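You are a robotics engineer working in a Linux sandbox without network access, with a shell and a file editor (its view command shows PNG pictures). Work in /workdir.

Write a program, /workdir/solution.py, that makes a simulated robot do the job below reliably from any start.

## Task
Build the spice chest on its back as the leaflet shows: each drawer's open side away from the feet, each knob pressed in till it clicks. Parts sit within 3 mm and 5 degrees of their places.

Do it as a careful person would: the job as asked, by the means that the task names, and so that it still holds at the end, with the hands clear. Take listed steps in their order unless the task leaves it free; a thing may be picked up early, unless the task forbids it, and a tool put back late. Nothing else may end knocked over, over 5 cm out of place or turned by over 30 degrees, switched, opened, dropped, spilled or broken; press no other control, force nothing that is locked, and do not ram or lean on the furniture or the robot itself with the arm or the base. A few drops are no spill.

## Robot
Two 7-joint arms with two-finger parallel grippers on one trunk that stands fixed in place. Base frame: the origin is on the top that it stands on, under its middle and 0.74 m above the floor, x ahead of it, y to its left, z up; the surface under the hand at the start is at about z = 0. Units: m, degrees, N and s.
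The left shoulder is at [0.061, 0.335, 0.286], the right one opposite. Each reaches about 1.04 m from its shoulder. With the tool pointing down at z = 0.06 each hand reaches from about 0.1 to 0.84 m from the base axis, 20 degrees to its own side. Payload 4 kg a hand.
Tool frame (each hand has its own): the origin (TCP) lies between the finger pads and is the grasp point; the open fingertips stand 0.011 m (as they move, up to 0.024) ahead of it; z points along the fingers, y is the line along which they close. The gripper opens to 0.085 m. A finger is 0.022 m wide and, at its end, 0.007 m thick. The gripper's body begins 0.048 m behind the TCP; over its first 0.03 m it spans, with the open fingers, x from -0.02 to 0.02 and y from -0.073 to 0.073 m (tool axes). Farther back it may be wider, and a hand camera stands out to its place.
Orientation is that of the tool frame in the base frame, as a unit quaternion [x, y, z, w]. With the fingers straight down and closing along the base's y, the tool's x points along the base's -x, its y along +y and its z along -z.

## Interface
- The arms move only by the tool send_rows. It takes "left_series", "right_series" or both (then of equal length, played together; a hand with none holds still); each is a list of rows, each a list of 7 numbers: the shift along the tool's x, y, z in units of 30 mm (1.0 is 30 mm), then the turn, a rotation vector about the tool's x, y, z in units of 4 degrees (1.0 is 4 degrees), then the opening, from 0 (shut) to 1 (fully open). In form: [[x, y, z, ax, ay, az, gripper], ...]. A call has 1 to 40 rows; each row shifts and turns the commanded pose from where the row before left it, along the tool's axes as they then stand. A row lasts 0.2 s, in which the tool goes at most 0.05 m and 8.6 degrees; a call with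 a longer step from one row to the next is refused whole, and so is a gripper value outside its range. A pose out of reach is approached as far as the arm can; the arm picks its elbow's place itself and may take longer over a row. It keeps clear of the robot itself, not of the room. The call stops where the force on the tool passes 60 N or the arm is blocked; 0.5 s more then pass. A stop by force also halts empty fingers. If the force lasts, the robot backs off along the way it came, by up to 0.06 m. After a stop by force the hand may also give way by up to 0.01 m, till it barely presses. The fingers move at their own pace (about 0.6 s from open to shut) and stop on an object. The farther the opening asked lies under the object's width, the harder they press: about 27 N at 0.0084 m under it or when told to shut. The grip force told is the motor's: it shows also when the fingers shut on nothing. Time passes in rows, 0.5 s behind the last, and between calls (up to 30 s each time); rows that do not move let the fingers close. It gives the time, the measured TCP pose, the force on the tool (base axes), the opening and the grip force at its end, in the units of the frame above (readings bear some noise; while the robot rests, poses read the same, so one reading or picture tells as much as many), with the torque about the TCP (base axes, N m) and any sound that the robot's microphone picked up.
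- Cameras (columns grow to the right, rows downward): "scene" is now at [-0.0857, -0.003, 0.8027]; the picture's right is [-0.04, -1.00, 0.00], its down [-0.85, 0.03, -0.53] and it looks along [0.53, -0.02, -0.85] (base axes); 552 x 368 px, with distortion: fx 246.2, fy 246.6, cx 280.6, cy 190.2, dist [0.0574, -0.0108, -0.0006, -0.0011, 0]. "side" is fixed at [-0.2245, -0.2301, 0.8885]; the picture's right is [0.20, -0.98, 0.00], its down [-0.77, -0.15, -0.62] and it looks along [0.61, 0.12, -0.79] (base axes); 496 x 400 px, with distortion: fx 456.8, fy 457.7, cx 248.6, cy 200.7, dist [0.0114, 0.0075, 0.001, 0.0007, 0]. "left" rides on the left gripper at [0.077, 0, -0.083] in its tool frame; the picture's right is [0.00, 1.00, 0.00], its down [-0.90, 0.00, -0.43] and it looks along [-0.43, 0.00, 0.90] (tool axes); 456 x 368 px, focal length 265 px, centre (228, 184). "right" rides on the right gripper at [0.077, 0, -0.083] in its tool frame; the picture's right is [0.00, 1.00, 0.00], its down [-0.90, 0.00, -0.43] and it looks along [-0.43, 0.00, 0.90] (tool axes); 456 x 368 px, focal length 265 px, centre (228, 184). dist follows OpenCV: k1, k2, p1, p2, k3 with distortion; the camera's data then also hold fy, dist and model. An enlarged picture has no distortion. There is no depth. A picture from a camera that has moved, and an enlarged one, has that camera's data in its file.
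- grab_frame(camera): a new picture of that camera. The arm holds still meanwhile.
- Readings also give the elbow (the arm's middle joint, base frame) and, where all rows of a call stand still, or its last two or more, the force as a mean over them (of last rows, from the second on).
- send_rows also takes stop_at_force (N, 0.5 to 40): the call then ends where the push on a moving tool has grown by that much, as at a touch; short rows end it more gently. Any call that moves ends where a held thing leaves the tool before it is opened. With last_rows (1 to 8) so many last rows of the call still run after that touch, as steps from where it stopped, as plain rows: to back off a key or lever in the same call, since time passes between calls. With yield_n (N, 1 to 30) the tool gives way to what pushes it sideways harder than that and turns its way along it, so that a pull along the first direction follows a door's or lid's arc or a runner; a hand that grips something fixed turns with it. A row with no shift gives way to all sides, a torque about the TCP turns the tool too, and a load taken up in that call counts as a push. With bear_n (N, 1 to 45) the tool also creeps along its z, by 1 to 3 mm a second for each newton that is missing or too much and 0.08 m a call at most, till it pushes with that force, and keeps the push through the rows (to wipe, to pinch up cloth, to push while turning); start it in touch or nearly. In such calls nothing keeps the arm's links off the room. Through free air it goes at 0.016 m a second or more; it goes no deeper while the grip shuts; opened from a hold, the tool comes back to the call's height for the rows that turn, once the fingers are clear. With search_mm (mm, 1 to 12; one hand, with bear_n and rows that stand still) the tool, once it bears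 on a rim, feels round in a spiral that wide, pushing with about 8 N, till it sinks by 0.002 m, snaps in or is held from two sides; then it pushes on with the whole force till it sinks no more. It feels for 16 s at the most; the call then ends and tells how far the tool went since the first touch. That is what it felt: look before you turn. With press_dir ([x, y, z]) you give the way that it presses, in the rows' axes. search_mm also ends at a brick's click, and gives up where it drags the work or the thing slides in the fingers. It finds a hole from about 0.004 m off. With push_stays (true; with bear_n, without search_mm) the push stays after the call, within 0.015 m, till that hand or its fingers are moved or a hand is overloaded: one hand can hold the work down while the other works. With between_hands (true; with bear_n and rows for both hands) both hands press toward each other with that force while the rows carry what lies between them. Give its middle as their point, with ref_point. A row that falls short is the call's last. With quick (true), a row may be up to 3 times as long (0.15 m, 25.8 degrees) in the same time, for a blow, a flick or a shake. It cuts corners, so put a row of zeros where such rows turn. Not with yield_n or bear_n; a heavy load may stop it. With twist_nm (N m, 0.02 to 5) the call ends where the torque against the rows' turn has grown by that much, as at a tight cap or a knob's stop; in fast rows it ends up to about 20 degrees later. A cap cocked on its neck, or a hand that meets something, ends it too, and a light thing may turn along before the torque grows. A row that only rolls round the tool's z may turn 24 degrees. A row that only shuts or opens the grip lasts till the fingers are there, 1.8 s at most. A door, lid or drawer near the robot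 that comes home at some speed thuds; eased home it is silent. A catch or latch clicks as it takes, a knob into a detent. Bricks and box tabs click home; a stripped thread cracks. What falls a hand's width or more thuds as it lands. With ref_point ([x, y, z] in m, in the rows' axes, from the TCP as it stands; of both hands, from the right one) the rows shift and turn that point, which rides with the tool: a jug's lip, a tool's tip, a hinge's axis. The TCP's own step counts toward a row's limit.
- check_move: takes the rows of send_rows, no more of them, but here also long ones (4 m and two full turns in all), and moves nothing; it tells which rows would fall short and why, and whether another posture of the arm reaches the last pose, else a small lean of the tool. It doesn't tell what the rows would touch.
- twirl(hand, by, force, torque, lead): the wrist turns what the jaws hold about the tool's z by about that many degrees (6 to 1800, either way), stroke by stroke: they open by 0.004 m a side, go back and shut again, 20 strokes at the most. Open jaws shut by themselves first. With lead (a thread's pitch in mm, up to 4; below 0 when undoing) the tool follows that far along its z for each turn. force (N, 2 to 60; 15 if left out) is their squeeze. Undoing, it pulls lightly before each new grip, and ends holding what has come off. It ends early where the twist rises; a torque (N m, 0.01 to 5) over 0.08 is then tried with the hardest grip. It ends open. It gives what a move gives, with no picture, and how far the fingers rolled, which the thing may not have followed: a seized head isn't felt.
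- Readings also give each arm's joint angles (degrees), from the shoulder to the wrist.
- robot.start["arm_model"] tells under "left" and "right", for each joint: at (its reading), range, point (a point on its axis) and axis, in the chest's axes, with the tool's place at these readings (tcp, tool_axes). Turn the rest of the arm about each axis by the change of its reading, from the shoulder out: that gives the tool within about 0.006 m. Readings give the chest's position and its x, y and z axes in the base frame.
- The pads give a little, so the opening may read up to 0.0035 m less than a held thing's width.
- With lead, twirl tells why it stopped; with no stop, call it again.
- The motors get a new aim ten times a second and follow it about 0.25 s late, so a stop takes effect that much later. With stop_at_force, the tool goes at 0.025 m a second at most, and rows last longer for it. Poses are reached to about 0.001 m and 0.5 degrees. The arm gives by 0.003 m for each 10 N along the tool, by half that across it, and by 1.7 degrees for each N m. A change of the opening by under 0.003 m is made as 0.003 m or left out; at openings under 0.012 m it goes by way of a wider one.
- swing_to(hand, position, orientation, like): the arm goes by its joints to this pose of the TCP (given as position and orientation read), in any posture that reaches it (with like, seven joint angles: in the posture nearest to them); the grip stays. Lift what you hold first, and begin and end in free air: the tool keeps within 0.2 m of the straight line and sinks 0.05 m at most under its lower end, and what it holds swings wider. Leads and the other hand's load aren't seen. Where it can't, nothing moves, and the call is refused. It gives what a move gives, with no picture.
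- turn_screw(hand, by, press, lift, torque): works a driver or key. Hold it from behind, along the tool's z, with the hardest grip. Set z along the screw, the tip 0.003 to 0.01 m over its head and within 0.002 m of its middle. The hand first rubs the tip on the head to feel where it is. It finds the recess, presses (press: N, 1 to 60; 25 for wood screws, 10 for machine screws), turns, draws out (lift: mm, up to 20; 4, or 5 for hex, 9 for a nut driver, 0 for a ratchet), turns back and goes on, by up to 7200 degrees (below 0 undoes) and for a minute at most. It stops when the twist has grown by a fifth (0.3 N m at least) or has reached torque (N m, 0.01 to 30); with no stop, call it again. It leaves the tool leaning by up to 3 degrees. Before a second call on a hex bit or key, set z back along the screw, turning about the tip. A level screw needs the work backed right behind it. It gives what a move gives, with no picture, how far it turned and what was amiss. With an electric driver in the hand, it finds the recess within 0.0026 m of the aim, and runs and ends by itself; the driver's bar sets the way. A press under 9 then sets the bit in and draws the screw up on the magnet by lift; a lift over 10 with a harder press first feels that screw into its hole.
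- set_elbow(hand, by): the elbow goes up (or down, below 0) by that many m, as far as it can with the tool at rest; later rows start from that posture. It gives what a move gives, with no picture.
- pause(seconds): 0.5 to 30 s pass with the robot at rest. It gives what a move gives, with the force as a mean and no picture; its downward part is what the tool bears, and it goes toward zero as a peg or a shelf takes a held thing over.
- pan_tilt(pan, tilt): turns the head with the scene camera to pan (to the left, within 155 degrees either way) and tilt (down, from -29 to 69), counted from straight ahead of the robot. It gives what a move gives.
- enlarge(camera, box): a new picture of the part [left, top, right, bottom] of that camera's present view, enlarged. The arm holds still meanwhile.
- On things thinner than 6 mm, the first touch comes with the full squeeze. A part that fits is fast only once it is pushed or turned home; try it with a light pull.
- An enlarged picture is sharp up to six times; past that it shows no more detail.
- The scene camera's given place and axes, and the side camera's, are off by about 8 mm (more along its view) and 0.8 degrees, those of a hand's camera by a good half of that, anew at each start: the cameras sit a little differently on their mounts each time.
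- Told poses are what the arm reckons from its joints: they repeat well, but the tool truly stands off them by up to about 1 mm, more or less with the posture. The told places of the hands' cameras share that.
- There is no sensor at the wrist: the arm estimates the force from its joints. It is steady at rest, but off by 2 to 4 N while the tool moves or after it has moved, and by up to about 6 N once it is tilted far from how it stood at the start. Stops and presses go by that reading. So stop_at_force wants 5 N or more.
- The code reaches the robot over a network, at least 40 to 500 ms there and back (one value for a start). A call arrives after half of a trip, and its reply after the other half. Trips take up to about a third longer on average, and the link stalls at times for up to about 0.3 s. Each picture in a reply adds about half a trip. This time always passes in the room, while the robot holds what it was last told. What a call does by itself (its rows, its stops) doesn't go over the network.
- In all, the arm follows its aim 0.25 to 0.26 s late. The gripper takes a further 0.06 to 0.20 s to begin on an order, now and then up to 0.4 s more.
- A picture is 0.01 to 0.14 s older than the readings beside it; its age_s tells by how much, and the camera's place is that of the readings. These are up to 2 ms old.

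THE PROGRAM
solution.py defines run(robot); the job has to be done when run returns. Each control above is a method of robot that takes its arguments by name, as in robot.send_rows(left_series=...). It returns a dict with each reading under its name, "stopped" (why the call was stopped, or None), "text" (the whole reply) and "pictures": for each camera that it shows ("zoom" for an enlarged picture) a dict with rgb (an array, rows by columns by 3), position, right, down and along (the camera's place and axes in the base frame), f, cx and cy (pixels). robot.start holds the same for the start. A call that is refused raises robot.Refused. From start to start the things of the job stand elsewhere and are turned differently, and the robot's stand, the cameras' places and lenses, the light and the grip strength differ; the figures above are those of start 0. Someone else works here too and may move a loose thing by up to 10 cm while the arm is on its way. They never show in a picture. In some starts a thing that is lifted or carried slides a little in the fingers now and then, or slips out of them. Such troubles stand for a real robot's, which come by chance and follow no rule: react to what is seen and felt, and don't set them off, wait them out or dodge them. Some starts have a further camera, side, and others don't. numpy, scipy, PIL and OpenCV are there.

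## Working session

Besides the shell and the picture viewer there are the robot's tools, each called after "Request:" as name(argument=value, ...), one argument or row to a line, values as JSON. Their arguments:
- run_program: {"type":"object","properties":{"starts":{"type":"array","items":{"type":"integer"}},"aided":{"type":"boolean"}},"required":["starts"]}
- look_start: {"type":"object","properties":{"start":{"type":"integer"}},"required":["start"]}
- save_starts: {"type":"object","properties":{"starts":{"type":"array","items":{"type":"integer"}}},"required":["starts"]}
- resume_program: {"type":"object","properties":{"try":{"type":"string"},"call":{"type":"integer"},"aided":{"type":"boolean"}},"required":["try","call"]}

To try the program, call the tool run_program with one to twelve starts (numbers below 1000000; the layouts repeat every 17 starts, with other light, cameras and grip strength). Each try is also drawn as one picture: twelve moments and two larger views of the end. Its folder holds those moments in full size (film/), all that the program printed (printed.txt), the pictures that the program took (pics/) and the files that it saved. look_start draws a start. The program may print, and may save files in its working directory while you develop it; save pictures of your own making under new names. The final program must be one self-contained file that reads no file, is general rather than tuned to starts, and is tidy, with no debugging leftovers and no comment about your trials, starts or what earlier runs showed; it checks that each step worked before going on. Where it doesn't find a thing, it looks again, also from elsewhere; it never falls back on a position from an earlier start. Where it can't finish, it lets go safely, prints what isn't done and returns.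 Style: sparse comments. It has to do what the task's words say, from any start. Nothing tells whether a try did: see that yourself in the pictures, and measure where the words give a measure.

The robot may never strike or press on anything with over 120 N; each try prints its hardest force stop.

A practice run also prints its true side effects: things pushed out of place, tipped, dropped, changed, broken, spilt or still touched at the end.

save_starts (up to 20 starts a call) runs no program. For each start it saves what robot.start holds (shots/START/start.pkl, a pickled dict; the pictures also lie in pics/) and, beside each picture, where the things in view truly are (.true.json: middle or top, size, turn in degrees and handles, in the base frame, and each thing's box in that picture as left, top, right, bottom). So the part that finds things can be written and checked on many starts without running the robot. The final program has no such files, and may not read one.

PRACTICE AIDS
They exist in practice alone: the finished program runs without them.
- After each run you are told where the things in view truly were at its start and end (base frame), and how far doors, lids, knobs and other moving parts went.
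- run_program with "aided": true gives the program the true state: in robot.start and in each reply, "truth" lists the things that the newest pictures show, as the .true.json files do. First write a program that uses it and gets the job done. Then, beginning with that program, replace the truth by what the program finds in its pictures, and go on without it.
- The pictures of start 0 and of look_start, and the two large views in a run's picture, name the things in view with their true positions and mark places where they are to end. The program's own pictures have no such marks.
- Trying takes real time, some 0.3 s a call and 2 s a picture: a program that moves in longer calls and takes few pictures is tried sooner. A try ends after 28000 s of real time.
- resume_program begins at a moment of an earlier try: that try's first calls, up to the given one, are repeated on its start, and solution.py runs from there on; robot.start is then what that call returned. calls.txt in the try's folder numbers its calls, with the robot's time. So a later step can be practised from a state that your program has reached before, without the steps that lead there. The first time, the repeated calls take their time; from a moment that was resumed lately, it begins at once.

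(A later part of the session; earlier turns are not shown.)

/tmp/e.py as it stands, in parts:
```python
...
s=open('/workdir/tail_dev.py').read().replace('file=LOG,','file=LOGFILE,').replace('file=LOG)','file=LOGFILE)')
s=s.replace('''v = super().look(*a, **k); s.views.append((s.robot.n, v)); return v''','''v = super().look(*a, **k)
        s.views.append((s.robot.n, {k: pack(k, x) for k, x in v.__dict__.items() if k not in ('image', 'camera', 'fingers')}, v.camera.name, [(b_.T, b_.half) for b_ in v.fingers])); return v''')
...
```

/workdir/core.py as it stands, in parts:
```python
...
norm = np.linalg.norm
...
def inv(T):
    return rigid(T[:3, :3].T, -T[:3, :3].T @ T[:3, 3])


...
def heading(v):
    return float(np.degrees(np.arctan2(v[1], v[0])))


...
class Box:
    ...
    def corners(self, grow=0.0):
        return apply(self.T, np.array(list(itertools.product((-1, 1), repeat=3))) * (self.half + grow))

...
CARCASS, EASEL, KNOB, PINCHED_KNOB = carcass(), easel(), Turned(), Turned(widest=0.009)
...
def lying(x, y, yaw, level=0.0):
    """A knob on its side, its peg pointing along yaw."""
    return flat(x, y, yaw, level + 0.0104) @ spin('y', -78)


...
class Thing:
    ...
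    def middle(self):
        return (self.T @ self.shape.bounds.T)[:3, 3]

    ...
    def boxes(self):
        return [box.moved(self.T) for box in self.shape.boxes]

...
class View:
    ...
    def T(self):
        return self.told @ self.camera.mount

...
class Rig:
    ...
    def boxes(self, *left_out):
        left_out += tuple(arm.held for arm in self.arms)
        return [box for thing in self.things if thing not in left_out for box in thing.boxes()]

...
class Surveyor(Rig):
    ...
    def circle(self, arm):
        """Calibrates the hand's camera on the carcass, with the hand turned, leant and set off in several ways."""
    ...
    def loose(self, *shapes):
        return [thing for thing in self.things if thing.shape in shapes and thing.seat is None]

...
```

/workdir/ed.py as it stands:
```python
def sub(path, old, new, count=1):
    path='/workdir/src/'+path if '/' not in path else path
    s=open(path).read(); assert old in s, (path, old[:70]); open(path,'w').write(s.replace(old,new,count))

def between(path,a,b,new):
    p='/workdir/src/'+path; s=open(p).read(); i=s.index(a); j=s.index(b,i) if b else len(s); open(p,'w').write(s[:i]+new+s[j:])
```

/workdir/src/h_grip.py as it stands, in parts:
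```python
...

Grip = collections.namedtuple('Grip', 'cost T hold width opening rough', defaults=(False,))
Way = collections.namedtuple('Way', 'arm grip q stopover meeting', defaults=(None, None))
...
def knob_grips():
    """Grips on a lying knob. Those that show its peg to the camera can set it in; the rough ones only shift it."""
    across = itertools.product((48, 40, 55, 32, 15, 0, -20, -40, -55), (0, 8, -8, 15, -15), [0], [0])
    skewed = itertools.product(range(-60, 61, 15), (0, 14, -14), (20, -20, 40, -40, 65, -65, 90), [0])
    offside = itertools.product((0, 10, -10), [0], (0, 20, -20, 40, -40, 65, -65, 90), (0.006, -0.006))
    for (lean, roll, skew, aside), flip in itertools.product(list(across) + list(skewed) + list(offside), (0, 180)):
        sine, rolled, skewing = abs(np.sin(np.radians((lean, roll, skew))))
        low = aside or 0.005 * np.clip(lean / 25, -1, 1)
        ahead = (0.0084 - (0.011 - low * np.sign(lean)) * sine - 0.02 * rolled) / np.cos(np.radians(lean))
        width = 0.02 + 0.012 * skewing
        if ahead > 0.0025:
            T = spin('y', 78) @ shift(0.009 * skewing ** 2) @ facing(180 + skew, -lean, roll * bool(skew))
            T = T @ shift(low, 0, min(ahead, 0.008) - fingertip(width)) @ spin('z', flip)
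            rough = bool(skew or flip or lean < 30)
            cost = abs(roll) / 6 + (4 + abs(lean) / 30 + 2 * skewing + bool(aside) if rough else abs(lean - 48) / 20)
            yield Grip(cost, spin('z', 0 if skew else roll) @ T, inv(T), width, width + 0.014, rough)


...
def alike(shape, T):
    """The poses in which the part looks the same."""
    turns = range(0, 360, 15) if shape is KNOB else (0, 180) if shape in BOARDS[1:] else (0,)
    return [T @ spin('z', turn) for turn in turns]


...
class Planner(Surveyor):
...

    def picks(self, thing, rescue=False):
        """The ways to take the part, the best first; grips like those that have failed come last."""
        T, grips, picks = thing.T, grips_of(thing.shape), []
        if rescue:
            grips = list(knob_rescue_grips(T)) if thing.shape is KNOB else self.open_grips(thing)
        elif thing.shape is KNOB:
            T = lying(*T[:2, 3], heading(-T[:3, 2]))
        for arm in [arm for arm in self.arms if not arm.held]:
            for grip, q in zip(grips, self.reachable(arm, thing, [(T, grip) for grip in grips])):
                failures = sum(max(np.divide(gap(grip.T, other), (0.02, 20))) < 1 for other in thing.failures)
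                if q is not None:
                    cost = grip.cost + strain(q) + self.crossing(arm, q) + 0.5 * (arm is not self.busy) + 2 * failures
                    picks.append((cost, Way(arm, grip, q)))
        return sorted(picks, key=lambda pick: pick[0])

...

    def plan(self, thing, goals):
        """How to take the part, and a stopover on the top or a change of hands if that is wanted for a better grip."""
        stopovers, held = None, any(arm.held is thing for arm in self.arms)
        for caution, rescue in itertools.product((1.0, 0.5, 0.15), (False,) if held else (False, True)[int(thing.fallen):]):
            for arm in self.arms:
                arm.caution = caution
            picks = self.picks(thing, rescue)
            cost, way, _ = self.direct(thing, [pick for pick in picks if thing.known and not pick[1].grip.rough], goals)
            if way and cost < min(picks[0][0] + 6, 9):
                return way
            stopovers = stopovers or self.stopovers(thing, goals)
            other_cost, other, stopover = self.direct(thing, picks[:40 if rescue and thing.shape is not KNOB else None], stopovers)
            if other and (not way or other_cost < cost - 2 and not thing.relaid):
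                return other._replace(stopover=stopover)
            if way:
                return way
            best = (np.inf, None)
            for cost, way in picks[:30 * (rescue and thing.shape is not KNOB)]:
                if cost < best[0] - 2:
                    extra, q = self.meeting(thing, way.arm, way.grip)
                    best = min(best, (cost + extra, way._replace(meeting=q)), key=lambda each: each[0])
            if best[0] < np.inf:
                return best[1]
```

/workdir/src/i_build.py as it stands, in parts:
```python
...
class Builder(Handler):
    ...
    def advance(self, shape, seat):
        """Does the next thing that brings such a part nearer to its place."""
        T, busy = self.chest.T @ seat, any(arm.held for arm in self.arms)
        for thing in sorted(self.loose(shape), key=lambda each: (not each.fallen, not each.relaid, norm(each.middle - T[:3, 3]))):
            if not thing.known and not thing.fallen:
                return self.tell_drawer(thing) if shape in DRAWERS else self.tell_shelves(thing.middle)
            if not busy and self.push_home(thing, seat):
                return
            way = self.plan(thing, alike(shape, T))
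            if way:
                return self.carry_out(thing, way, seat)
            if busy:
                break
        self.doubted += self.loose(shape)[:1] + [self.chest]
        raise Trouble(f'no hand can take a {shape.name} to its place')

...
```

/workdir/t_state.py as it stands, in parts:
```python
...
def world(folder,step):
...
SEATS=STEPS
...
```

```bash
cd /workdir && export OPENBLAS_NUM_THREADS=1 && cat t_kg.py; python3 t_kg.py 25 2>&1 | tail -40; cat t_feas2.py; grep -n "KNOB\b" src/b_shapes.py; grep -n "def hand_spheres" -A28 src/c_arm.py
```

```text
import re,glob,collections,sys
rows=collections.defaultdict(list)
for f in sorted(glob.glob('runs/0[2-9][0-9]_start*/log.txt')):
    if int(f[5:8])<int(sys.argv[1]): continue
    L=[l for l in open(f).read().split('\n')]; cost=None
    for i,l in enumerate(L):
        m=re.match(r'\[\d+ \d+s\] plan (.*?) (left|right) ([\d.]+) ([\d.]+)',l)
        if m: cost=float(m.group(3)) if m.group(1)=='knob' else None
        m=re.match(r'\[(\d+) \d+s\] sight (.*)',l)
        if m: sight=m.group(2)
        m=re.match(r'\[(\d+) \d+s\] grip (\S+) (\S+) (.*)',l)
        if m and cost is not None:
            nxt=next((x for x in L[i+1:] if re.search('TROUBLE|set down|thumb|plan',x)),'')
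            out='miss' if 'get hold' in nxt else 'slip' if 'slipped' in nxt else 'askew' if 'askew' in nxt else 'ok'
            rows[round(cost,2),float(m.group(3))].append(out)
            if out=='miss': print(f[5:-8],m.group(1),cost,m.group(2),m.group(3),m.group(4),'sight',sight)
for k in sorted(rows): print(k,dict(collections.Counter(rows[k])))
025_start16 847 6.184 0.0385 0.0241 [  0.43  -0.05 -20.8    0.25   0.04  -0.12] sight 1.0 0.0 [-0.51 -0.26  0.94  0.05  0.79  0.61]
026_start19 940 5.7856 0.0187 0.0277 [-0.18 -0.3   0.09 -0.05  0.02 -0.02] sight 0.9786 0.0 [-0.29 -0.47  0.04  0.09 -0.24  0.  ]
026_start28 733 7.0 0.0464 0.032 [ -0.28  -0.67 -13.37   0.01  -0.12  -0.25] sight 0.9847 0.0 [-0.1  -0.68 -0.37 -2.7   1.28 -0.85]
029_start42 508 5.8126 0.0136 0.0309 [ 0.1  -0.07 -0.05  0.06 -0.09  0.36] sight 0.9941 0.0 [-0.36  0.09 -0.38 -0.41 -0.26  0.07]
035_start44 422 5.684 0.0383 0.0241 [-0.31 -0.58 -5.61  0.08  0.09  0.09] sight 1.0 0.0 [-0.29 -0.01 -0.82 -1.04 -1.09  0.07]
035_start44 663 0.0 0.034 0.02 [  0.66   0.12 -12.16   0.24  -0.34   0.06] sight 1.0 0.0 [-0.71 -0.4   0.36  0.65  0.73 -1.02]
035_start44 690 6.3126 0.0 0.0309 [ 0.12  0.4   0.37 -0.3  -0.36 -0.26] sight 0.9533 0.0 [-0.14  0.59 -0.24  1.09  0.2  -0.  ]
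035_start45 595 7.1459 0.0449 0.0309 [ -0.55   1.1  -13.21  -0.38   0.14   0.36] sight 1.0 0.0 [-0.09 -1.53  0.07  1.33  2.36  0.  ]
039_start60 564 5.8126 0.0 0.0309 [-0.26 -0.16  0.14  0.08 -0.19 -0.17] sight 1.0 0.0 [-0.84 -0.76  0.81  0.63  2.11  0.97]
039_start61 403 5.684 0.0378 0.0241 [ 0.5   0.47 -4.69  0.21  0.05 -0.28] sight 0.9803 0.0 [-0.35 -0.13  2.02 -1.23 -0.25 -0.  ]
(0.0, 0.02) {'ok': 123, 'slip': 7, 'miss': 1}
(0.35, 0.02) {'ok': 11}
(0.4, 0.02) {'ok': 69, 'slip': 2}
(0.8, 0.02) {'ok': 26, 'slip': 1}
(2.13, 0.02) {'ok': 19}
(4.0, 0.02) {'ok': 43, 'slip': 1}
(4.67, 0.02) {'ok': 14, 'slip': 4}
(4.68, 0.0241) {'ok': 4}
(5.18, 0.0241) {'ok': 8}
(5.29, 0.0277) {'ok': 2}
(5.33, 0.02) {'ok': 13}
(5.39, 0.02) {'ok': 1}
(5.68, 0.0241) {'ok': 10, 'miss': 2}
(5.79, 0.0277) {'miss': 1, 'ok': 3}
(5.81, 0.0309) {'ok': 4, 'miss': 2}
(5.83, 0.02) {'ok': 1}
(6.0, 0.02) {'ok': 1}
(6.18, 0.0241) {'miss': 1}
(6.29, 0.0277) {'miss': 2, 'ok': 7}
(6.31, 0.0309) {'ok': 4, 'miss': 2}
(6.4, 0.02) {'ok': 2}
(6.5, 0.02) {'miss': 2, 'ok': 3}
(6.79, 0.0277) {'ok': 1, 'slip': 1}
(6.81, 0.0309) {'miss': 1, 'ok': 7}
(7.0, 0.032) {'miss': 1, 'ok': 1, 'slip': 1}
(7.15, 0.0309) {'ok': 1, 'miss': 1}
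(7.29, 0.0277) {'ok': 3}
(8.13, 0.02) {'ok': 1}
(8.15, 0.0309) {'ok': 1}
(8.33, 0.032) {'ok': 1}
from t_state import *
rng=np.random.default_rng(int(sys.argv[1]))
for folder in sys.argv[2:]:
    m,s=world(folder,9); ks=s.loose(KNOB); P=np.array([k.middle[:2] for k in ks]); out=[]
    for k in ks: s.things.remove(k)
    n=0
    while n<14:
        p=P[rng.integers(len(P))]+rng.normal(size=2)*0.05; th=Thing(KNOB,lying(*p,rng.uniform(0,360)))
        X=apply(th.T,KNOB.skin(.005)); ds=[(min(b.distance(X).min() for b in t.boxes()),t.shape.name) for t in s.things]+[(norm((X-a.base)[:,:2],axis=1).min()-.05,'col') for a in s.arms]
        ds.sort()
        if ds[0][0]<0 or ds[0][0]>.03 or p[0]<.07: continue
        n+=1; s.things.append(th)
        if not s.plan(th,alike(KNOB,s.chest.T@SEATS[11][1])): out.append(f'FAIL{(th.middle[:2]*1000).round()} {[(round(float(d)*1000),nm[:5]) for d,nm in ds[:2]]}')
        s.things.pop()
    print(folder,*out,flush=True)
170:CARCASS, EASEL, KNOB, PINCHED_KNOB = carcass(), easel(), Turned(), Turned(widest=0.009)
188:STEPS += [(KNOB, seat @ shift(x, 0, DEPTH + STEM)) for shape, seat in STEPS for x in shape.holes]
216:        if self.shape is KNOB:
19:def hand_spheres(opening):
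20-    """Rows of x, y, z, radius and the wanted room, in the tool frame."""
21-    tip, y = fingertip(opening), opening / 2
22-    finger = [(x, y + 0.0035, tip - back, 0.0035, 0.002) for x in (-0.008, 0.008) for back in (0.003, 0.013, 0.025)]
23-    finger += [(0, y + 0.0035, tip - 0.003, 0.0035, 0.002), (0, y + 0.0065, tip - 0.014, 0.007, 0.002),
24-               (0, y + 0.0065, tip - 0.028, 0.008, 0.002), (0, y + 0.008, tip - 0.049, 0.016, 0.003),
25-               (0, y + 0.02, tip - 0.057, 0.014, 0.003), (0, y / 2 + 0.036, -0.056, 0.016, 0.004),
26-               (0, 0.056, -0.076, 0.017, 0.004)]
27-    finger = np.array(finger)
28-    return np.vstack([finger, finger * (1, -1, 1, 1, 1), np.c_[BODY_SPHERES, np.full(len(BODY_SPHERES), 0.008)]])
29-
30-
31-def finger_boxes(opening):
32-    tip, y = fingertip(opening), opening / 2
33-    parts = [((-0.0115, y, tip - 0.038), (0.0115, y + 0.014, tip + 0.001)),
34-             ((-0.02, y - 0.002, -0.055), (0.02, y + 0.032, tip - 0.037)),
35-             ((-0.02, min(y, 0.02), -0.062), (0.02, 0.075, tip - 0.055)), ((-0.02, 0, -0.08), (0.022, 0.04, -0.046))]
36-    return [Box.between(np.multiply(a, (1, s, 1)), np.multiply(b, (1, s, 1))) for a, b in parts for s in (-1, 1)]
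37-
38-
39-class Arm:
40-    """One arm's kinematics, for many postures at a time, and its present state."""
41-
42-    def __init__(self, name, start):
43-        self.name, self.side = name, 1 if name == 'left' else -1
44-        model = start['arm_model'][name]
45-        chest = rigid(np.array(start['chest axes']).T, start['chest position'])
46-        self.zero = np.radians(model['at'])
47-        self.limits = np.radians(np.array(model['range']) + (6, -6))
```

```bash
cd /workdir && export OPENBLAS_NUM_THREADS=1 && PYTHONPATH=. python3 - <<'E'
from ed import *
sub('h_grip.py',"""'cost T hold width opening rough', defaults=(False,))""","""'cost T hold width opening rough risky', defaults=(False, False))""")
sub('h_grip.py','''    """Grips on a lying knob. Those that show its peg to the camera can set it in; the rough ones only shift it."""''',
'''    """Grips on a lying knob. Those that show its peg to the camera can set it in; the rough ones only shift it.
    From the risky ones, which take it end to end, it may spring away."""''')
sub('h_grip.py',"""2 * skewing + bool(aside) if rough""","""3 * skewing + bool(aside) if rough""")
sub('h_grip.py',"""inv(T), width, width + 0.014, rough)""","""inv(T), width, width + 0.014, rough, abs(skew) > 45)""")
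sub('h_grip.py',"""    def picks(self, thing, rescue=False):""","""    def picks(self, thing, rescue, daring):""")
sub('h_grip.py',"""            T = lying(*T[:2, 3], heading(-T[:3, 2]))
        for arm in [arm""","""            T = lying(*T[:2, 3], heading(-T[:3, 2]))
        if thing.shape is KNOB:
            tighter = 0.006 * (1 - self.busy.caution)
            grips = [grip._replace(opening=grip.opening - tighter) for grip in grips if daring or not grip.risky]
        for arm in [arm""")
sub('h_grip.py',"""    def plan(self, thing, goals):""","""    def plan(self, thing, goals, daring=False):""")
sub('h_grip.py',"""self.picks(thing, rescue)""","""self.picks(thing, rescue, daring)""")
sub('i_build.py',"""        for thing in sorted(self.loose(shape), key=lambda each: (not each.fallen, not each.relaid, norm(each.middle - T[:3, 3]))):
""","""        things = sorted(self.loose(shape), key=lambda each: (not each.fallen, not each.relaid, norm(each.middle - T[:3, 3])))
        for daring, thing in itertools.product((False, True) if shape is KNOB else (False,), things):
""")
sub('i_build.py',"self.plan(thing, alike(shape, T))","self.plan(thing, alike(shape, T), daring)")
E
./build.sh tail_dev.py; cat t_state.py; cat > t_feas3.py <<'E'
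from t_state import *
import os
for folder in sys.argv[1:]:
    try: m,s=world(folder,9)
    except Exception as e: print(folder,'skip',e); continue
    out=[]; t0=time.time()
    while s.loose(KNOB):
        ks=sorted(s.loose(KNOB),key=lambda k:norm(k.middle-s.chest.middle)); way=None
        for daring,k in itertools.product((False,True),ks):
            way=s.plan(k,alike(KNOB,s.chest.T@SEATS[11][1]),daring)
            if way: break
        if not way: out.append('FAIL'); break
        out.append(f"{way.grip.cost:.1f}/{way.arm.caution}"+'S'*(way.stopover is not None)+'RISKY'*way.grip.risky+f'@{(k.middle[:2]*1000).round()}'*(way.arm.caution<1)); s.things.remove(k)
    print(folder,*out,round(time.time()-t0),flush=True)
E
(timeout 570 python3 t_feas3.py runs/039_start5[4-9] runs/039_start6[0-2] > /tmp/a.txt 2>&1 &  timeout 570 python3 t_feas3.py runs/039_start63 runs/035_start4[4-9] runs/035_start5[0-3] > /tmp/b.txt 2>&1; wait); cat /tmp/a.txt /tmp/b.txt
```

```text
from vv import *
from mock import Mock
np.set_printoptions(suppress=True,precision=2,linewidth=200)
def world(folder,step):
    start=int(folder.split('start')[1]); m=Mock(start%17); s=Builder(m)
    st=pickle.loads(pickle.load(open(f'runs/{folder}/states.pkl','rb'))[step])
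    for nm,dd in st['things']:
        t=Thing(SH[nm],dd['T']); t.__dict__.update(dd); s.things.append(t)
    s.easel,s.chest=s.things[:2]; s.ground=st['ground']; s.log=lambda *a:None
    for arm in s.arms:
        a=m.arms[arm.name]; a.q=arm.parking.copy(); a.T=a.forward(a.q[None])[0][0]
    s.call('pause'); s.unknown=[]
    for arm in s.arms: arm.aim=arm.T
    return m,s
SEATS=STEPS
if __name__=='__main__':
    m,s=world(sys.argv[1],int(sys.argv[2])); shape,seat=SEATS[int(sys.argv[2])]
    print([(t.shape.name[:6],t.middle*1000) for t in s.things if t.seat is None])
    th=min(s.loose(shape),key=lambda t:norm(t.middle-s.chest.middle)); goals=alike(shape,s.chest.T@seat)
    s.busy=s.arms[0]
    way=s.plan(th,goals); arm,g,q=way[:3]; print(arm.name,g.cost,np.degrees(q),th.middle)
    s.travel(arm,q,g.opening); T=th.T@g.T; s.move(arm,T); s.open(arm,g.width); arm.held,arm.hold=th,g.hold; s.move(arm,raised(T,lift_of(th)))
    print(np.degrees(arm.q),arm.T[:3,3],arm.T[:3,2])
    room=lambda Q,margin=0.0: s.room(arm,Q,arm.opening,load=arm.load(),parked=False,margin=margin)
    print([(len(Q),h[-1].round(2)) for Q,h in s.exits(arm,arm.q,room)], room(arm.q[None]))
    L=s.landings(arm,th,g.hold,g.width,goals); print([(round(c,2),np.degrees(q).round()) for c,_,q in L[:4]])
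    for c,_,q in L[:4]:
        t0=time.time(); print(s.route(arm,q,arm.opening)[0] is not None,time.time()-t0)
runs/039_start54 skip [Errno 2] No such file or directory: 'runs/runs/039_start54/states.pkl'
runs/039_start55 skip [Errno 2] No such file or directory: 'runs/runs/039_start55/states.pkl'
runs/039_start56 skip [Errno 2] No such file or directory: 'runs/runs/039_start56/states.pkl'
runs/039_start57 skip [Errno 2] No such file or directory: 'runs/runs/039_start57/states.pkl'
runs/039_start58 skip [Errno 2] No such file or directory: 'runs/runs/039_start58/states.pkl'
runs/039_start59 skip [Errno 2] No such file or directory: 'runs/runs/039_start59/states.pkl'
runs/039_start60 skip [Errno 2] No such file or directory: 'runs/runs/039_start60/states.pkl'
runs/039_start61 skip [Errno 2] No such file or directory: 'runs/runs/039_start61/states.pkl'
runs/039_start62 skip [Errno 2] No such file or directory: 'runs/runs/039_start62/states.pkl'
runs/039_start63 skip [Errno 2] No such file or directory: 'runs/runs/039_start63/states.pkl'
runs/035_start44 skip [Errno 2] No such file or directory: 'runs/runs/035_start44/states.pkl'
runs/035_start45 skip [Errno 2] No such file or directory: 'runs/runs/035_start45/states.pkl'
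runs/035_start46 skip [Errno 2] No such file or directory: 'runs/runs/035_start46/states.pkl'
runs/035_start47 skip [Errno 2] No such file or directory: 'runs/runs/035_start47/states.pkl'
runs/035_start48 skip [Errno 2] No such file or directory: 'runs/runs/035_start48/states.pkl'
runs/035_start49 skip [Errno 2] No such file or directory: 'runs/runs/035_start49/states.pkl'
runs/035_start50 skip [Errno 2] No such file or directory: 'runs/runs/035_start50/states.pkl'
runs/035_start51 skip [Errno 2] No such file or directory: 'runs/runs/035_start51/states.pkl'
runs/035_start52 skip [Errno 2] No such file or directory: 'runs/runs/035_start52/states.pkl'
runs/035_start53 skip [Errno 2] No such file or directory: 'runs/runs/035_start53/states.pkl'
```

```bash
cd /workdir && export OPENBLAS_NUM_THREADS=1; (timeout 570 python3 t_feas3.py 039_start5{4..9} 039_start6{0..2} > /tmp/a.txt 2>&1 &  timeout 570 python3 t_feas3.py 039_start63 035_start{44..53} > /tmp/b.txt 2>&1; wait); cat /tmp/a.txt /tmp/b.txt
```

```text
039_start54 8.3/1.0S 5.3/1.0S 4.0/1.0S 0.0/1.0 0.0/1.0 0.3/1.0 12
039_start55 0.4/1.0 0.0/1.0 4.0/1.0S 0.0/1.0 0.0/1.0 0.0/1.0 8
039_start56 6.5/1.0S 0.8/1.0 4.7/1.0S 2.1/1.0 0.4/1.0 8
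039_start57 0.0/1.0 0.4/1.0 0.3/1.0 6.5/1.0S 0.0/1.0 7.9/0.5S@[133. 340.] 12
039_start58 4.0/1.0S 4.0/1.0S 0.0/1.0 6.0/1.0S 6.9/1.0S 0.0/1.0 12
039_start59 5.3/1.0S 5.5/1.0S 0.8/1.0 0.0/1.0 6.9/1.0S 0.0/1.0 9
039_start60 4.0/1.0S 0.4/1.0 8.3/1.0S 0.8/1.0 4.0/1.0S 0.8/1.0 9
039_start61 5.0/1.0S 6.0/1.0S 6.9/1.0S 0.3/1.0 0.4/1.0 6.4/1.0S 13
039_start62 2.1/1.0 6.9/0.15S@[ 281. -205.] 0.0/1.0 0.8/1.0 2.1/1.0 8.0/0.5SRISKY@[ 158. -160.] 37
039_start63 0.4/1.0 7.4/1.0S 4.0/1.0S 4.0/1.0S 0.0/1.0 0.0/1.0 13
035_start44 4.0/1.0S 6.0/1.0S 6.9/1.0S 0.3/1.0 0.4/1.0 6.4/1.0S 15
035_start45 0.8/1.0 0.0/1.0 0.8/1.0 2.1/1.0 7.7/1.0SRISKY 8.0/1.0SRISKY 67
035_start46 6.4/1.0S 6.0/1.0S 4.0/1.0S 4.0/1.0S 0.0/1.0 0.0/1.0 16
035_start47 6.4/1.0S 6.4/1.0S 4.0/1.0S 2.1/1.0 0.0/1.0 0.0/1.0 14
035_start48 4.0/1.0S 6.9/1.0S 2.1/1.0 0.0/1.0 0.0/1.0 4.7/1.0S 13
035_start49 skip 9
035_start50 2.1/1.0 4.0/1.0S 0.8/1.0 6.9/1.0S 0.4/1.0 4.7/1.0S 14
035_start51 5.0/1.0S 4.0/1.0S 0.8/1.0 4.0/1.0S 4.0/1.0S 4.7/1.0S 15
035_start52 5.5/1.0S 6.0/1.0S 0.3/1.0 0.0/1.0 0.4/1.0 0.0/1.0 10
035_start53 4.7/1.0S 4.0/1.0S 0.8/1.0 5.3/1.0S 4.7/1.0S 6.4/1.0S 17
```

```bash
cd /workdir && cat src/e_rig.py
```

```text
# ---------------------------------------------------------------- moving and looking

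SWIVELS = np.radians((0, 35, -35))
SIGHT = np.array([-np.sin(np.radians(17.6)), 0, np.cos(np.radians(17.6))])
TALLEST = 0.094
ANYTHING = Box.between((-0.5, -0.9, 0), (1.2, 0.9, TALLEST))


def viewpoints(target, distances, leans, yaws=range(0, 360, 30)):
    """Tool poses whose camera sees the target along yaw, the sight line leaning from plumb by lean."""
    return [shift(*target) @ facing(yaw, lean - 17.6) @ shift(*-(CAMERA[:3, 3] + SIGHT * distance))
            for distance in distances for lean in leans for yaw in yaws]


def effort(q0, q1):
    return norm((q1 - q0) * (1, 1, 1, 1, 1, 1, 0.5))


def strain(q):
    """How awkward a posture is: a swivelled elbow, a straight or much turned wrist, a stretched arm."""
    return abs(q[2]) + max(abs(q[4]) - 0.8, 0) + 4 * max(0.55 - q[5], 0) + 2 * max(0.5 - q[3], 0) + max(abs(q[0]) - 2, 0)


class Rig:
    """The robot among the things that it knows of."""

    def __init__(self, robot):
        self.robot = robot
        self.arms = [Arm(name, robot.start) for name in ('left', 'right')]
        self.cameras = {name: Camera(name, robot.start['pictures'][name]) for name in ('left', 'right', 'scene')}
        self.things, self.lost, self.doubted = [], [], []
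        self.unknown = [Box.between((0.1, -0.8, 0), (1.2, 0.9, 0.28))]
        self.busy = self.arms[0]
        self.heard = ''

    def call(self, control, **arguments):
        try:
            reply = getattr(self.robot, control)(**arguments)
        except self.robot.Refused as refusal:
            raise NoWay(f'the robot refused: {refusal}') from None
        self.heard += str(reply.get('heard', ''))
        for arm in self.arms:
            arm.read(reply)
        for arm in self.arms:
            if arm.held:
                arm.held.T = arm.T @ arm.hold
                told = arm.name + '_series' in arguments and 'left the tool' in (reply['stopped'] or '')
                if told or arm.opening < 0.004:
                    thing, arm.held, arm.aim = arm.held, None, arm.T
                    self.forget(thing)
                    raise Trouble(f'a {thing.shape.name} slipped out of the {arm.name} hand')
        return reply

    def forget(self, thing):
        self.things.remove(thing)
        self.lost.append(thing)

    def other(self, arm):
        return self.arms[arm is self.arms[0]]

    def boxes(self, *left_out):
        left_out += tuple(arm.held for arm in self.arms)
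        return [box for thing in self.things if thing not in left_out for box in thing.boxes()]

    def follow(self, arm, poses, rest=0, **options):
        """Sends the tool through the poses, and returns the reply."""
        poses = list(poses)
        poses += (poses[-1:] or [arm.aim]) * rest
        while poses:
            rows, poses = [], line(arm.aim, poses[0], 0.045, 8.3) + poses[1:]
            for T in poses[:40]:
                step = untwist(inv(arm.aim) @ T)
                rows.append(np.r_[step[:3] / 0.03, np.degrees(step[3:]) / 4, arm.grip / FULL_OPENING].tolist())
                arm.aim = T
            reply = self.call('send_rows', **{arm.name + '_series': rows}, **options)
            distance, angle = gap(arm.aim, arm.T)
            astray = reply['stopped'] or distance > 0.0015 or angle > 0.8
            arm.aim = arm.T if astray else blend(arm.aim, arm.T, 0.35)
            poses = [] if reply['stopped'] else poses[40:]
        return reply

    def move(self, arm, T):
        """A straight move through free air."""
        for _ in range(3):
            reply = self.follow(arm, line(arm.aim, T, 0.02), rest=1)
            distance, angle = gap(arm.T, T)
            if reply['stopped']:
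                raise Trouble(f'the {arm.name} arm was stopped: {reply["stopped"]}')
            if distance < 0.002 and angle < 1:
                return
        if distance > 0.003 or angle > 1.5:
            raise NoWay(f'the {arm.name} arm fell short')

    def lift(self, arm, by):
        """Takes the hand straight up or, where the arm cannot do that, back along its fingers."""
        try:
            self.move(arm, raised(arm.aim, by))
        except NoWay:
            self.move(arm, arm.T @ shift(z=-HOVER))

    def centre(self, arm, T, point):
        """Moves to T, and on by the arm's least steps till this point of the tool is as near its place as can be."""
        self.move(arm, T)
        for _ in range(5):
            turn = np.degrees(Rotation.from_matrix(T[:3, :3] @ arm.T[:3, :3].T).as_rotvec())
            miss = (apply(T, point) - apply(arm.T, point)) * (1, 1, 0)
            turn, miss = np.sign(turn) * (abs(turn) > 0.38) * 0.5, np.sign(miss) * (abs(miss) > 0.00062) * 0.001
            if not turn.any() and not miss.any():
                break
            turned = twist(np.r_[0, 0, 0, np.radians(turn)])[:3, :3] @ arm.aim[:3, :3]
            self.follow(arm, [rigid(turned, arm.aim[:3, 3] + miss * (not turn.any()))], rest=1)
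        self.log('near', _, (apply(T, point) - apply(arm.T, point)) * 1000, untwist(inv(T) @ arm.T)[3:] * 57)

    def sink(self, arm, z, force, step=0.004):
        """Lowers the tool to the height z, or till it touches."""
        return self.feel(arm, raised(arm.aim, z - arm.aim[2, 3]), force, step)

    def feel(self, arm, T, force=8.0, step=0.004):
        """A slow straight move that ends at a touch; returns the reply."""
        return self.follow(arm, line(arm.aim, T, step), stop_at_force=force)

    def open(self, arm, opening):
        arm.grip = float(np.clip(opening, 0, FULL_OPENING))
        return self.follow(arm, [], rest=2)

    def room(self, arm, Q, opening, left_out=(), load=None, parked=True, margin=0.0):
        """The other arm counts as parked, if so asked, unless it holds something."""
        other = self.other(arm)
        boxes = self.boxes(*left_out) + self.unknown + (other.held.boxes() if other.held else [])
        boxes += [EASEL_BERTH.moved(thing.T) for thing in self.things if thing.shape is EASEL]
        spheres = other.spheres(other.parking if parked and not other.held else other.q)
        return arm.room(Q, opening, boxes, spheres, load, margin)

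    def postures(self, arm, options, opening, left_out=(), load=None):
        """For each option, a list of poses: joint angles that pass through them with room, or None."""
        options = np.array(options)
        found = [None] * len(options)
        for swivel in SWIVELS:
            wanted = np.array([i for i, Q in enumerate(found) if Q is None])
            if len(wanted):
                Q, usable = arm.solve(options[wanted].reshape(-1, 4, 4), swivel)
                Q = Q.reshape(len(wanted), -1, 7)
                usable = usable.reshape(len(wanted), -1).all(1) & (abs(np.diff(Q, axis=1)) < 0.9).all((1, 2))
                if usable.any():
                    room = self.room(arm, Q[usable].reshape(-1, 7), opening, left_out, load)
                    usable[usable] = room.reshape(usable.sum(), -1).min(1) > 0
                for i, path in zip(wanted[usable], Q[usable]):
                    found[i] = path
        return found

    def exits(self, arm, q, room):
        """Straight, free ways up from the posture q, each as its postures and their heights; the plumb one first."""
        T = arm.forward(q[None])[0][0]
        least, exits = min(room(q[None])[0], 0) - 0.001, []
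        for way in [(0, 0, 1), -T[:3, 2]] + [apply(spin('z', yaw), (0.4, 0, 1)) for yaw in range(0, 360, 60)]:
            shifts = np.arange(0, 0.5, 0.0125)[:, None] * unit(np.array(way, float))
            Q, free = arm.solve([shift(*each) @ T for each in shifts], seed=q)
            count = max(np.argmin(np.r_[free & arm.allows(Q, q) & (room(Q) > least), False]), 1)
            exits.append((Q[:count], T[2, 3] + shifts[:count, 2]))
            if exits[-1][1][-1] > 0.45:
                break
        return exits

    def route(self, arm, q, opening):
        """The lowest way to the posture q: up, across by the joints, and down; as postures."""
        room = lambda Q, margin=0.0: self.room(arm, Q, opening, load=arm.load(), parked=False, margin=margin)
        ends = [self.exits(arm, each, room) for each in (arm.q, q)]
        least = min(room(np.array([arm.q, q])).min(), 0) - 0.001
        lower, upper = sorted(exits[0][1][0] for exits in ends)
        heights = np.r_[lower, np.arange(lower + 0.03, upper, 0.04), np.arange(upper, max(upper, 0.45) + 0.06, 0.025)]
        tries = list(itertools.product((0.025, 0.008), np.outer((0, 0.25, 0.5), (0, -1, 0, 0.3, 0, 0.7, 0)), heights))
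        bows = np.random.default_rng(0).normal(size=(60, 7)) * (0.6, 0.3, 0, 0.4, 0.2, 0.3, 0.4)
        for margin, bow, height in tries + list(itertools.product([0.015], bows, (0.2, 0.3, 0.42))):
            best = [max(exits, key=lambda each: min(each[1][-1], height)) for exits in ends]
            up, down = (Q[:np.searchsorted(levels, height - 1e-6) + 1] for Q, levels in best)
            share = np.linspace(0, 1, int((abs(down[-1] - up[-1]) + 2 * abs(bow)).max() / 0.03) + 2)[:, None]
            across = up[-1] * (1 - share) + down[-1] * share + np.sin(np.pi * share) * bow
            if arm.allows(across, arm.q).all() and arm.lowest(across) > TALLEST + 0.012:
                if room(across, margin).min() > least:
                    return np.vstack([up[1:], across]), down[::-1]
        return None, None

    def sweep(self, arm, Q):
        """Takes the tool along these postures, a stretch at a time; whether it kept to them."""
        poses = list(arm.forward(Q)[0])
        rows, last = [], arm.aim
        for T, following in zip(poses, poses[1:] + [None]):
            if following is None or max(np.divide(gap(last, following), (0.03, 7))) > 1:
                rows += line(last, T, 0.04, 8)
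                last = T
        for stretch in np.array_split(np.array(rows), len(rows) // 16 + 1):
            reply = self.follow(arm, stretch, rest=1)
            self.log('swept', arm, gap(arm.T, stretch[-1]), Q[-1], reply['text'], reply['stopped'])
            if reply['stopped'] and 'near the robot' not in reply['stopped']:
                raise Trouble(f'the {arm.name} arm was stopped: {reply["stopped"]}')
            if reply['stopped'] or gap(arm.T, stretch[-1])[0] > 0.008:
                return False
        return True

    def travel(self, arm, q, opening=None, alone=False):
        """Goes round all known things to the posture q; the other arm makes way first, unless it holds something."""
        if not alone and not self.other(arm).held:
            self.park(self.other(arm))
            self.busy = arm
        if opening is not None:
            arm.grip = opening
        origin, opening = arm.q, arm.opening if opening is None else opening
        for _ in range(3):
            across, down = self.route(arm, q, opening)
            self.log('route', arm, across is not None, q)
            if across is None:
                self.back_out(arm)
            elif not self.sweep(arm, across):
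                self.ease(arm)
            else:
                if abs(arm.q - down[0]).max() > np.radians(18):
                    self.straighten(arm, down[0])
                if len(down) == 1 or self.sweep(arm, down):
                    arm.origin = origin
                    return
        raise NoWay(f'the {arm.name} arm finds no way')

    def rise(self, arm, by):
        """Takes the hand up along the freest straight way."""
        height, room = arm.T[2, 3] + by, lambda Q: self.room(arm, Q, arm.opening, load=arm.load(), parked=False)
        Q, levels = max(self.exits(arm, arm.q, room), key=lambda each: min(each[1][-1], height))
        if by > 0:
            self.sweep(arm, Q[:np.searchsorted(levels, height) + 1])

    def ease(self, arm):
        """Takes the hand a little way to where the arm has most room."""
        ways = unit(np.array(list(itertools.product((0, -1, 1), repeat=3)), float))
        Q, free = arm.solve([shift(*way * step) @ arm.T for way in ways for step in (0.01, 0.025, 0.04)], seed=arm.q)
        room = np.where(free & arm.allows(Q, arm.q), self.room(arm, Q, arm.opening, load=arm.load(), parked=False), -1)
        best = np.minimum(room, 0.05).reshape(-1, 3).sum(1).argmax()
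        self.follow(arm, line(arm.aim, shift(*0.04 * ways[best]) @ arm.T), rest=1)

    def back_out(self, arm):
        """Takes an arm that is hemmed in up, or back toward where it came from."""
        if arm.T[2, 3] < 0.2:
            return self.lift(arm, 0.06)
        across, _ = self.route(arm, arm.origin, arm.opening)
        if across is None:
            return self.ease(arm)
        self.sweep(arm, across)

    def straighten(self, arm, q):
        """Brings the elbow and the wrist back to the planned posture."""
        T = arm.forward(q[None])[0][0]
        room = self.room(arm, np.linspace(arm.q, q, 9), arm.opening, load=arm.load(), parked=False)
        if room.min() > min(room[0], room[-1], 0) - 0.004:
            with contextlib.suppress(NoWay):
                self.call('swing_to', hand=arm.name, position=T[:3, 3].tolist(), like=np.degrees(q).tolist(),
                          orientation=Rotation.from_matrix(T[:3, :3]).as_quat().tolist())
                arm.aim = arm.T

    def park(self, arm):
        if gap(arm.T, arm.forward(arm.parking[None])[0][0])[0] > 0.02:
            self.travel(arm, arm.parking, alone=True)

    def look(self, name, around=None, zoom=5.0):
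        """A picture from a camera, enlarged round the given points if there are any."""
        arm = next((arm for arm in self.arms if arm.name == name), None)
        spheres = np.vstack([MAST[:12] * (1, 1, 1, 0.48)] + [each.spheres(each.q, each is not arm) for each in self.arms])
        camera = self.cameras[name]
        if around is None and arm:
            picture = self.robot.grab_frame(camera=name)['pictures'][name]
        else:
            camera.told = arm.T @ CAMERA if arm else camera.told
            picture = self.robot.enlarge(camera=name, box=camera.frame(around, zoom))['pictures']['zoom']
        return View(picture, camera, spheres, arm and arm.opening)

    def vantages(self, poses, arms, opening):
        """The ways to bring a hand to one of the poses: the pose's index, the arm and its posture."""
        return [(i, arm, Q[0]) for arm in (arms or self.arms) if len(poses) and not arm.held
                for i, Q in enumerate(self.postures(arm, [[T] for T in poses], opening)) if Q is not None]

    def crossing(self, arm, q):
        """A cost for reaching close past the other arm's column."""
        hand = arm.forward(q[None])[0][0, :2, 3]
        return 80 * max(0.2 - norm(np.linspace(arm.base[:2], hand, 20) - self.other(arm).base[:2], axis=1).min(), 0)

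    def toil(self, arm, q):
        return effort(arm.q, q) + 2 * strain(q) + self.crossing(arm, q) / 2 + (arm is not self.busy)

    def visit(self, poses, arms=None, opening=FULL_OPENING, penalties=None):
        """Brings a hand to the handiest of the poses; returns its arm, or None if all are out of reach."""
        penalties = np.zeros(len(poses)) if penalties is None else penalties
        choices = sorted(self.vantages(poses, arms, opening), key=lambda way: self.toil(*way[1:]) + penalties[way[0]])
        for _, arm, q in choices[:3]:
            with contextlib.suppress(NoWay):
                self.travel(arm, q, opening)
                return arm
```

```bash
cd /workdir && export OPENBLAS_NUM_THREADS=1; cat > t_tmp2.py <<'E'
from t_state import *
import cv2
ims=[]
for folder in sys.argv[1:]:
    m,s=world(folder,9)
    im=np.full((900,900,3),255,np.uint8); P=lambda X:(np.c_[450-(X[:,1]-0.05)*850,860-(X[:,0]+0.1)*850]).astype(np.int32)
    for t in s.things:
        for b in t.boxes(): cv2.polylines(im,[cv2.convexHull(P(b.corners()))],True,(0,0,200) if t.shape is KNOB else (0,0,0))
    for a in s.arms: cv2.circle(im,tuple(P(a.base[None])[0].tolist()),45,(200,0,0))
    print([(t.shape.name,(t.middle[:2]*1000).round(),round(heading(-t.T[:3,2]))) for t in s.loose(KNOB)])
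    ims.append(im)
cv2.imwrite('/tmp/m.png',np.hstack(ims))
E
python3 t_tmp2.py 035_start45 039_start62; ls runs/035_start45 runs/035_start45/film | head -30
```

```text
[('knob', array([558.,  92.]), 22), ('knob', array([410.,  78.]), -111), ('knob', array([ 206., -240.]), -30), ('knob', array([183.,  81.]), 50), ('knob', array([ 282., -204.]), 145), ('knob', array([ 159., -159.]), 78)]
[('knob', array([556.,  91.]), 21), ('knob', array([ 204., -240.]), -30), ('knob', array([ 281., -205.]), 144), ('knob', array([407.,  79.]), -110), ('knob', array([181.,  80.]), 51), ('knob', array([ 158., -160.]), 77)]
runs/035_start45:
calls.txt
film
film.png
log.txt
pics
printed.txt
solution.py
states.pkl
views.pkl

runs/035_start45/film:
00_0s.png
01_42s.png
02_95s.png
03_145s.png
04_228s.png
05_319s.png
06_495s.png
07_681s.png
08_847s.png
09_993s.png
10_1225s.png
11_1423s.png
```

View /tmp/m.png

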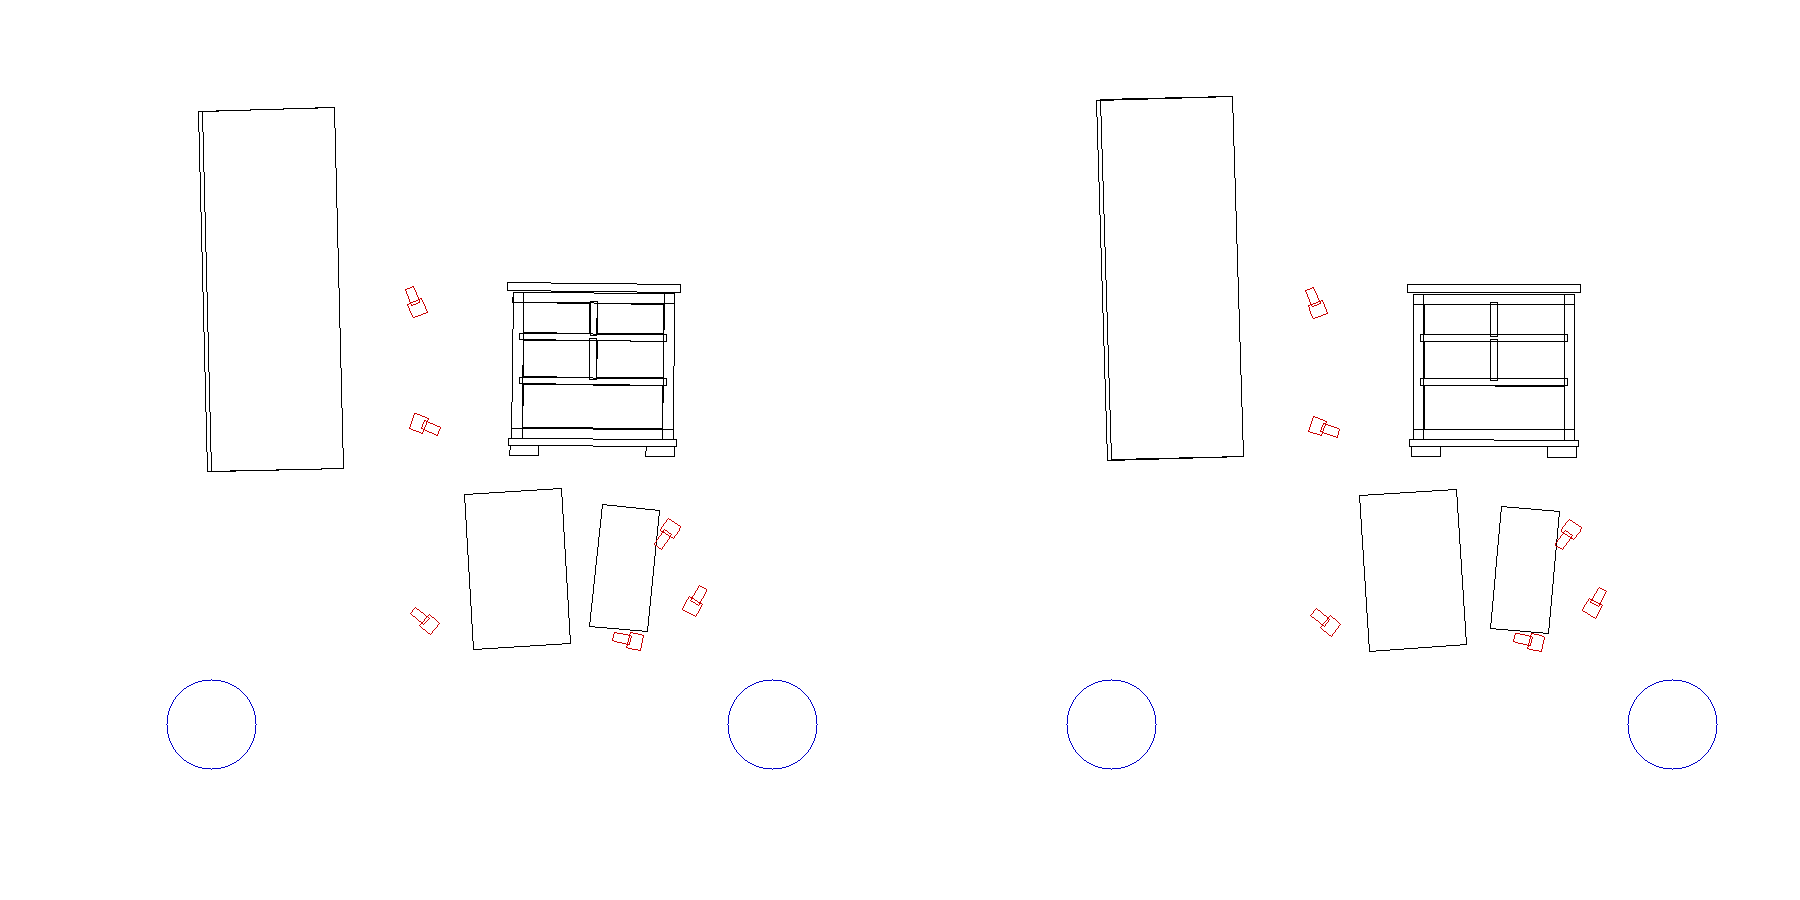

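```bash
cd /workdir && grep -n "class Turned" -A42 src/b_shapes.py; grep -n "^def lying" -A6 src/*.py; grep -n "^BLOCK\|^RACK\|BLOCK =" src/b_shapes.py; grep -n "^def facing" -A6 src/*.py; grep -n "^def fingertip" -A5 src/*.py; for f in $(grep -l " 0.032 \[" runs/0[2-3]*/log.txt); do echo $f; grep -n -A4 "grip .* 0.032 \[" $f | cut -c1-170; done
```

```text
60:class Turned(Shape):
61-    """The knob: origin in the middle of the head, z from the peg to the head."""
62-    PROFILE = np.array([(-25, 0), (-25, 2.7), (-23.45, 3.9), (-16, 3.9), (-16, 6.95), (-14.5, 6.95), (-12, 4.95),
63-                        (-8, 4.95), (-5, 9.4), (-3, 9.95), (3, 9.95), (5.5, 8.45), (7, 3.85), (7, 0)]) / 1000
64-
65-    def __init__(self, widest=0.01):
66-        self.name, self.colour, self.holes, self.widest = 'knob', 'brown', (), widest
67-        self.boxes = [Box.between((-0.009, -0.009, -0.006), (0.009, 0.009, 0.007)),
68-                      Box.between((-0.005, -0.005, -0.025), (0.005, 0.005, -0.006))]
69-        self.bounds = Box.between((-0.01, -0.01, -0.025), (0.01, 0.01, 0.007))
70-        self.half = self.bounds.half
71-
72-    def inside(self, X):
73-        height, radius = self.PROFILE.T
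74-        return np.hypot(X[..., 0], X[..., 1]) < np.interp(X[..., 2], height + 1e-7 * np.arange(len(height)), radius)
75-
76-    def edges(self, eye):
77-        points, tangents = [], []
78-        for (z0, r0), (z1, r1) in chain(*self.PROFILE):
79-            if r1 > 0:
80-                angle = np.linspace(0, 2 * np.pi, int(r1 * 9000), endpoint=False)
81-                ring = np.stack([np.cos(angle), np.sin(angle), 0 * angle], 1)
82-                points.append(ring * r1 + (0, 0, z1))
83-                tangents.append(np.cross((0, 0, 1), ring))
84-            cosine = (r0 + (r0 - r1) / max(z1 - z0, 1e-9) * (z0 - eye[2])) / max(np.hypot(*eye[:2]), 1e-6)
85-            if z1 > z0 and abs(cosine) < 1:
86-                for angle in np.arctan2(eye[1], eye[0]) + np.arccos(cosine) * np.array([-1, 1]):
87-                    a, b = (np.array([r * np.cos(angle), r * np.sin(angle), z]) for z, r in ((z0, r0), (z1, r1)))
88-                    n = max(2, int(norm(b - a) / 0.0007))
89-                    points.append(a + np.linspace(0.2, 0.8, n)[:, None] * (b - a))
90-                    tangents.append(np.tile(unit(b - a), (n, 1)))
91-        points, tangents = np.concatenate(points), np.concatenate(tangents)
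92-        rays = unit(points - eye)
93-        across = unit(np.cross(rays, tangents))
94-        along = rays[:, None] * np.linspace(-0.025, 0.025, 81)[:, None]
95-        free = [~self.inside((points + side * 0.0001 * across)[:, None] + along).any(1) for side in (-1, 1)]
96-        outline = (free[0] != free[1]) & (abs(points[:, 1]) < self.widest)
97-        return points[outline], tangents[outline]
98-
99-
100-class Board(Shape):
101-    """A board's rim is bevelled, so the line that shows depends on where it is seen from."""
102-    BEVEL = (0.001, 0.0023)
src/b_shapes.py:192:def lying(x, y, yaw, level=0.0):
src/b_shapes.py-193-    """A knob on its side, its peg pointing along yaw."""
src/b_shapes.py-194-    return flat(x, y, yaw, level + 0.0104) @ spin('y', -78)
src/b_shapes.py-195-
src/b_shapes.py-196-
src/b_shapes.py-197-def about_middle(T):
src/b_shapes.py-198-    return shift(z=DEPTH / 2) @ T @ shift(z=-DEPTH / 2)
173:RACK, BLOCK = slab('rack', 0.0915, 0.057, 0.02), slab('knob block', 0.072, 0.034, 0.0175)
src/a_geom.py:100:def facing(yaw, pitch=0.0, roll=0.0):
src/a_geom.py-101-    """Fingers down; a positive pitch swings them forward and the hand camera low."""
src/a_geom.py-102-    return spin('z', yaw) @ spin('x', roll) @ spin('y', 180 - pitch)
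src/a_geom.py-103-
src/a_geom.py-104-
src/a_geom.py-105-class Box:
src/a_geom.py-106-    def __init__(self, T, half):
src/c_arm.py:14:def fingertip(opening):
src/c_arm.py-15-    """How far the fingertips stand ahead of the TCP."""
src/c_arm.py-16-    return np.sqrt(0.0571 ** 2 - (opening / 2 - 0.0055) ** 2) - 0.0328
src/c_arm.py-17-
src/c_arm.py-18-
src/c_arm.py-19-def hand_spheres(opening):
runs/026_start28/log.txt
354:[733 1457s] grip 0.0464 0.032 [ -0.28  -0.67 -13.37   0.01  -0.12  -0.25]
355-[735 1460s] TROUBLE the left hand did not get hold of a knob lost [('knob', ([157.0, -160.0, 8.0], 65, 77))]
356-[760 1519s] review [ 0.16 -0.16  0.01] knob lost [('knob', ([157.0, -160.0, 8.0], 65, 77))] ('turned walnut knob', [0.432, -0.163, 0.093], 75.0, 0) ('turned walnut kn
357-[760 1519s] retrace rack 0.7768 True
358-[760 1519s] block 0.7906 [ 239.61 -150.72    8.78]
runs/035_start45/log.txt
291:[662 1333s] grip 0.032 0.032 [-0.23  0.33  0.52 -0.01 -0.14 -0.15]
292-[669 1348s] set down [-0.19 -0.9  -1.53] [0.3 0.2 1.2]
293-[671 1351s] plan knob left 0.4 1.0  
294-[677 1363s] sight 1.0 0.0 [-0.26  0.49 -1.36 -1.23  0.83 -0.32]
295-[678 1365s] near 0 [ 0.25 -0.49  0.1 ] [-0.01  0.15  0.07]
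runs/039_start61/log.txt
192:[461 1021s] grip 0.0254 0.032 [-0.33  0.37 -2.43  0.27 -0.12 -0.05]
193-  call 468 send_rows stopped in row 14 (right hand): the force on the tool changed by as much as was asked; the commanded pose now lies on the row's line, as far alon
194-[468 1038s] set down [ 1.01 -0.05  1.82] [0.1 0.9 1.8]
195-[470 1040s] plan knob right 0.0 1.0  
196-[476 1052s] sight 1.0 0.0 [ 1.45 -9.75 -6.1  10.23  0.6   2.25]
runs/039_start62/log.txt
248:[584 1244s] grip 0.0324 0.032 [ 0.17 -0.18 -0.01 -0.07 -0.13  0.01]
249-  call 589 send_rows stopped in row 9 (left hand): the held thing left the tool
250-[589 1256s] TROUBLE a knob slipped out of the left hand
251-[607 1287s] review [0.48 0.08 0.03] knob
252-[607 1287s] retrace carcass 0.799 True
```

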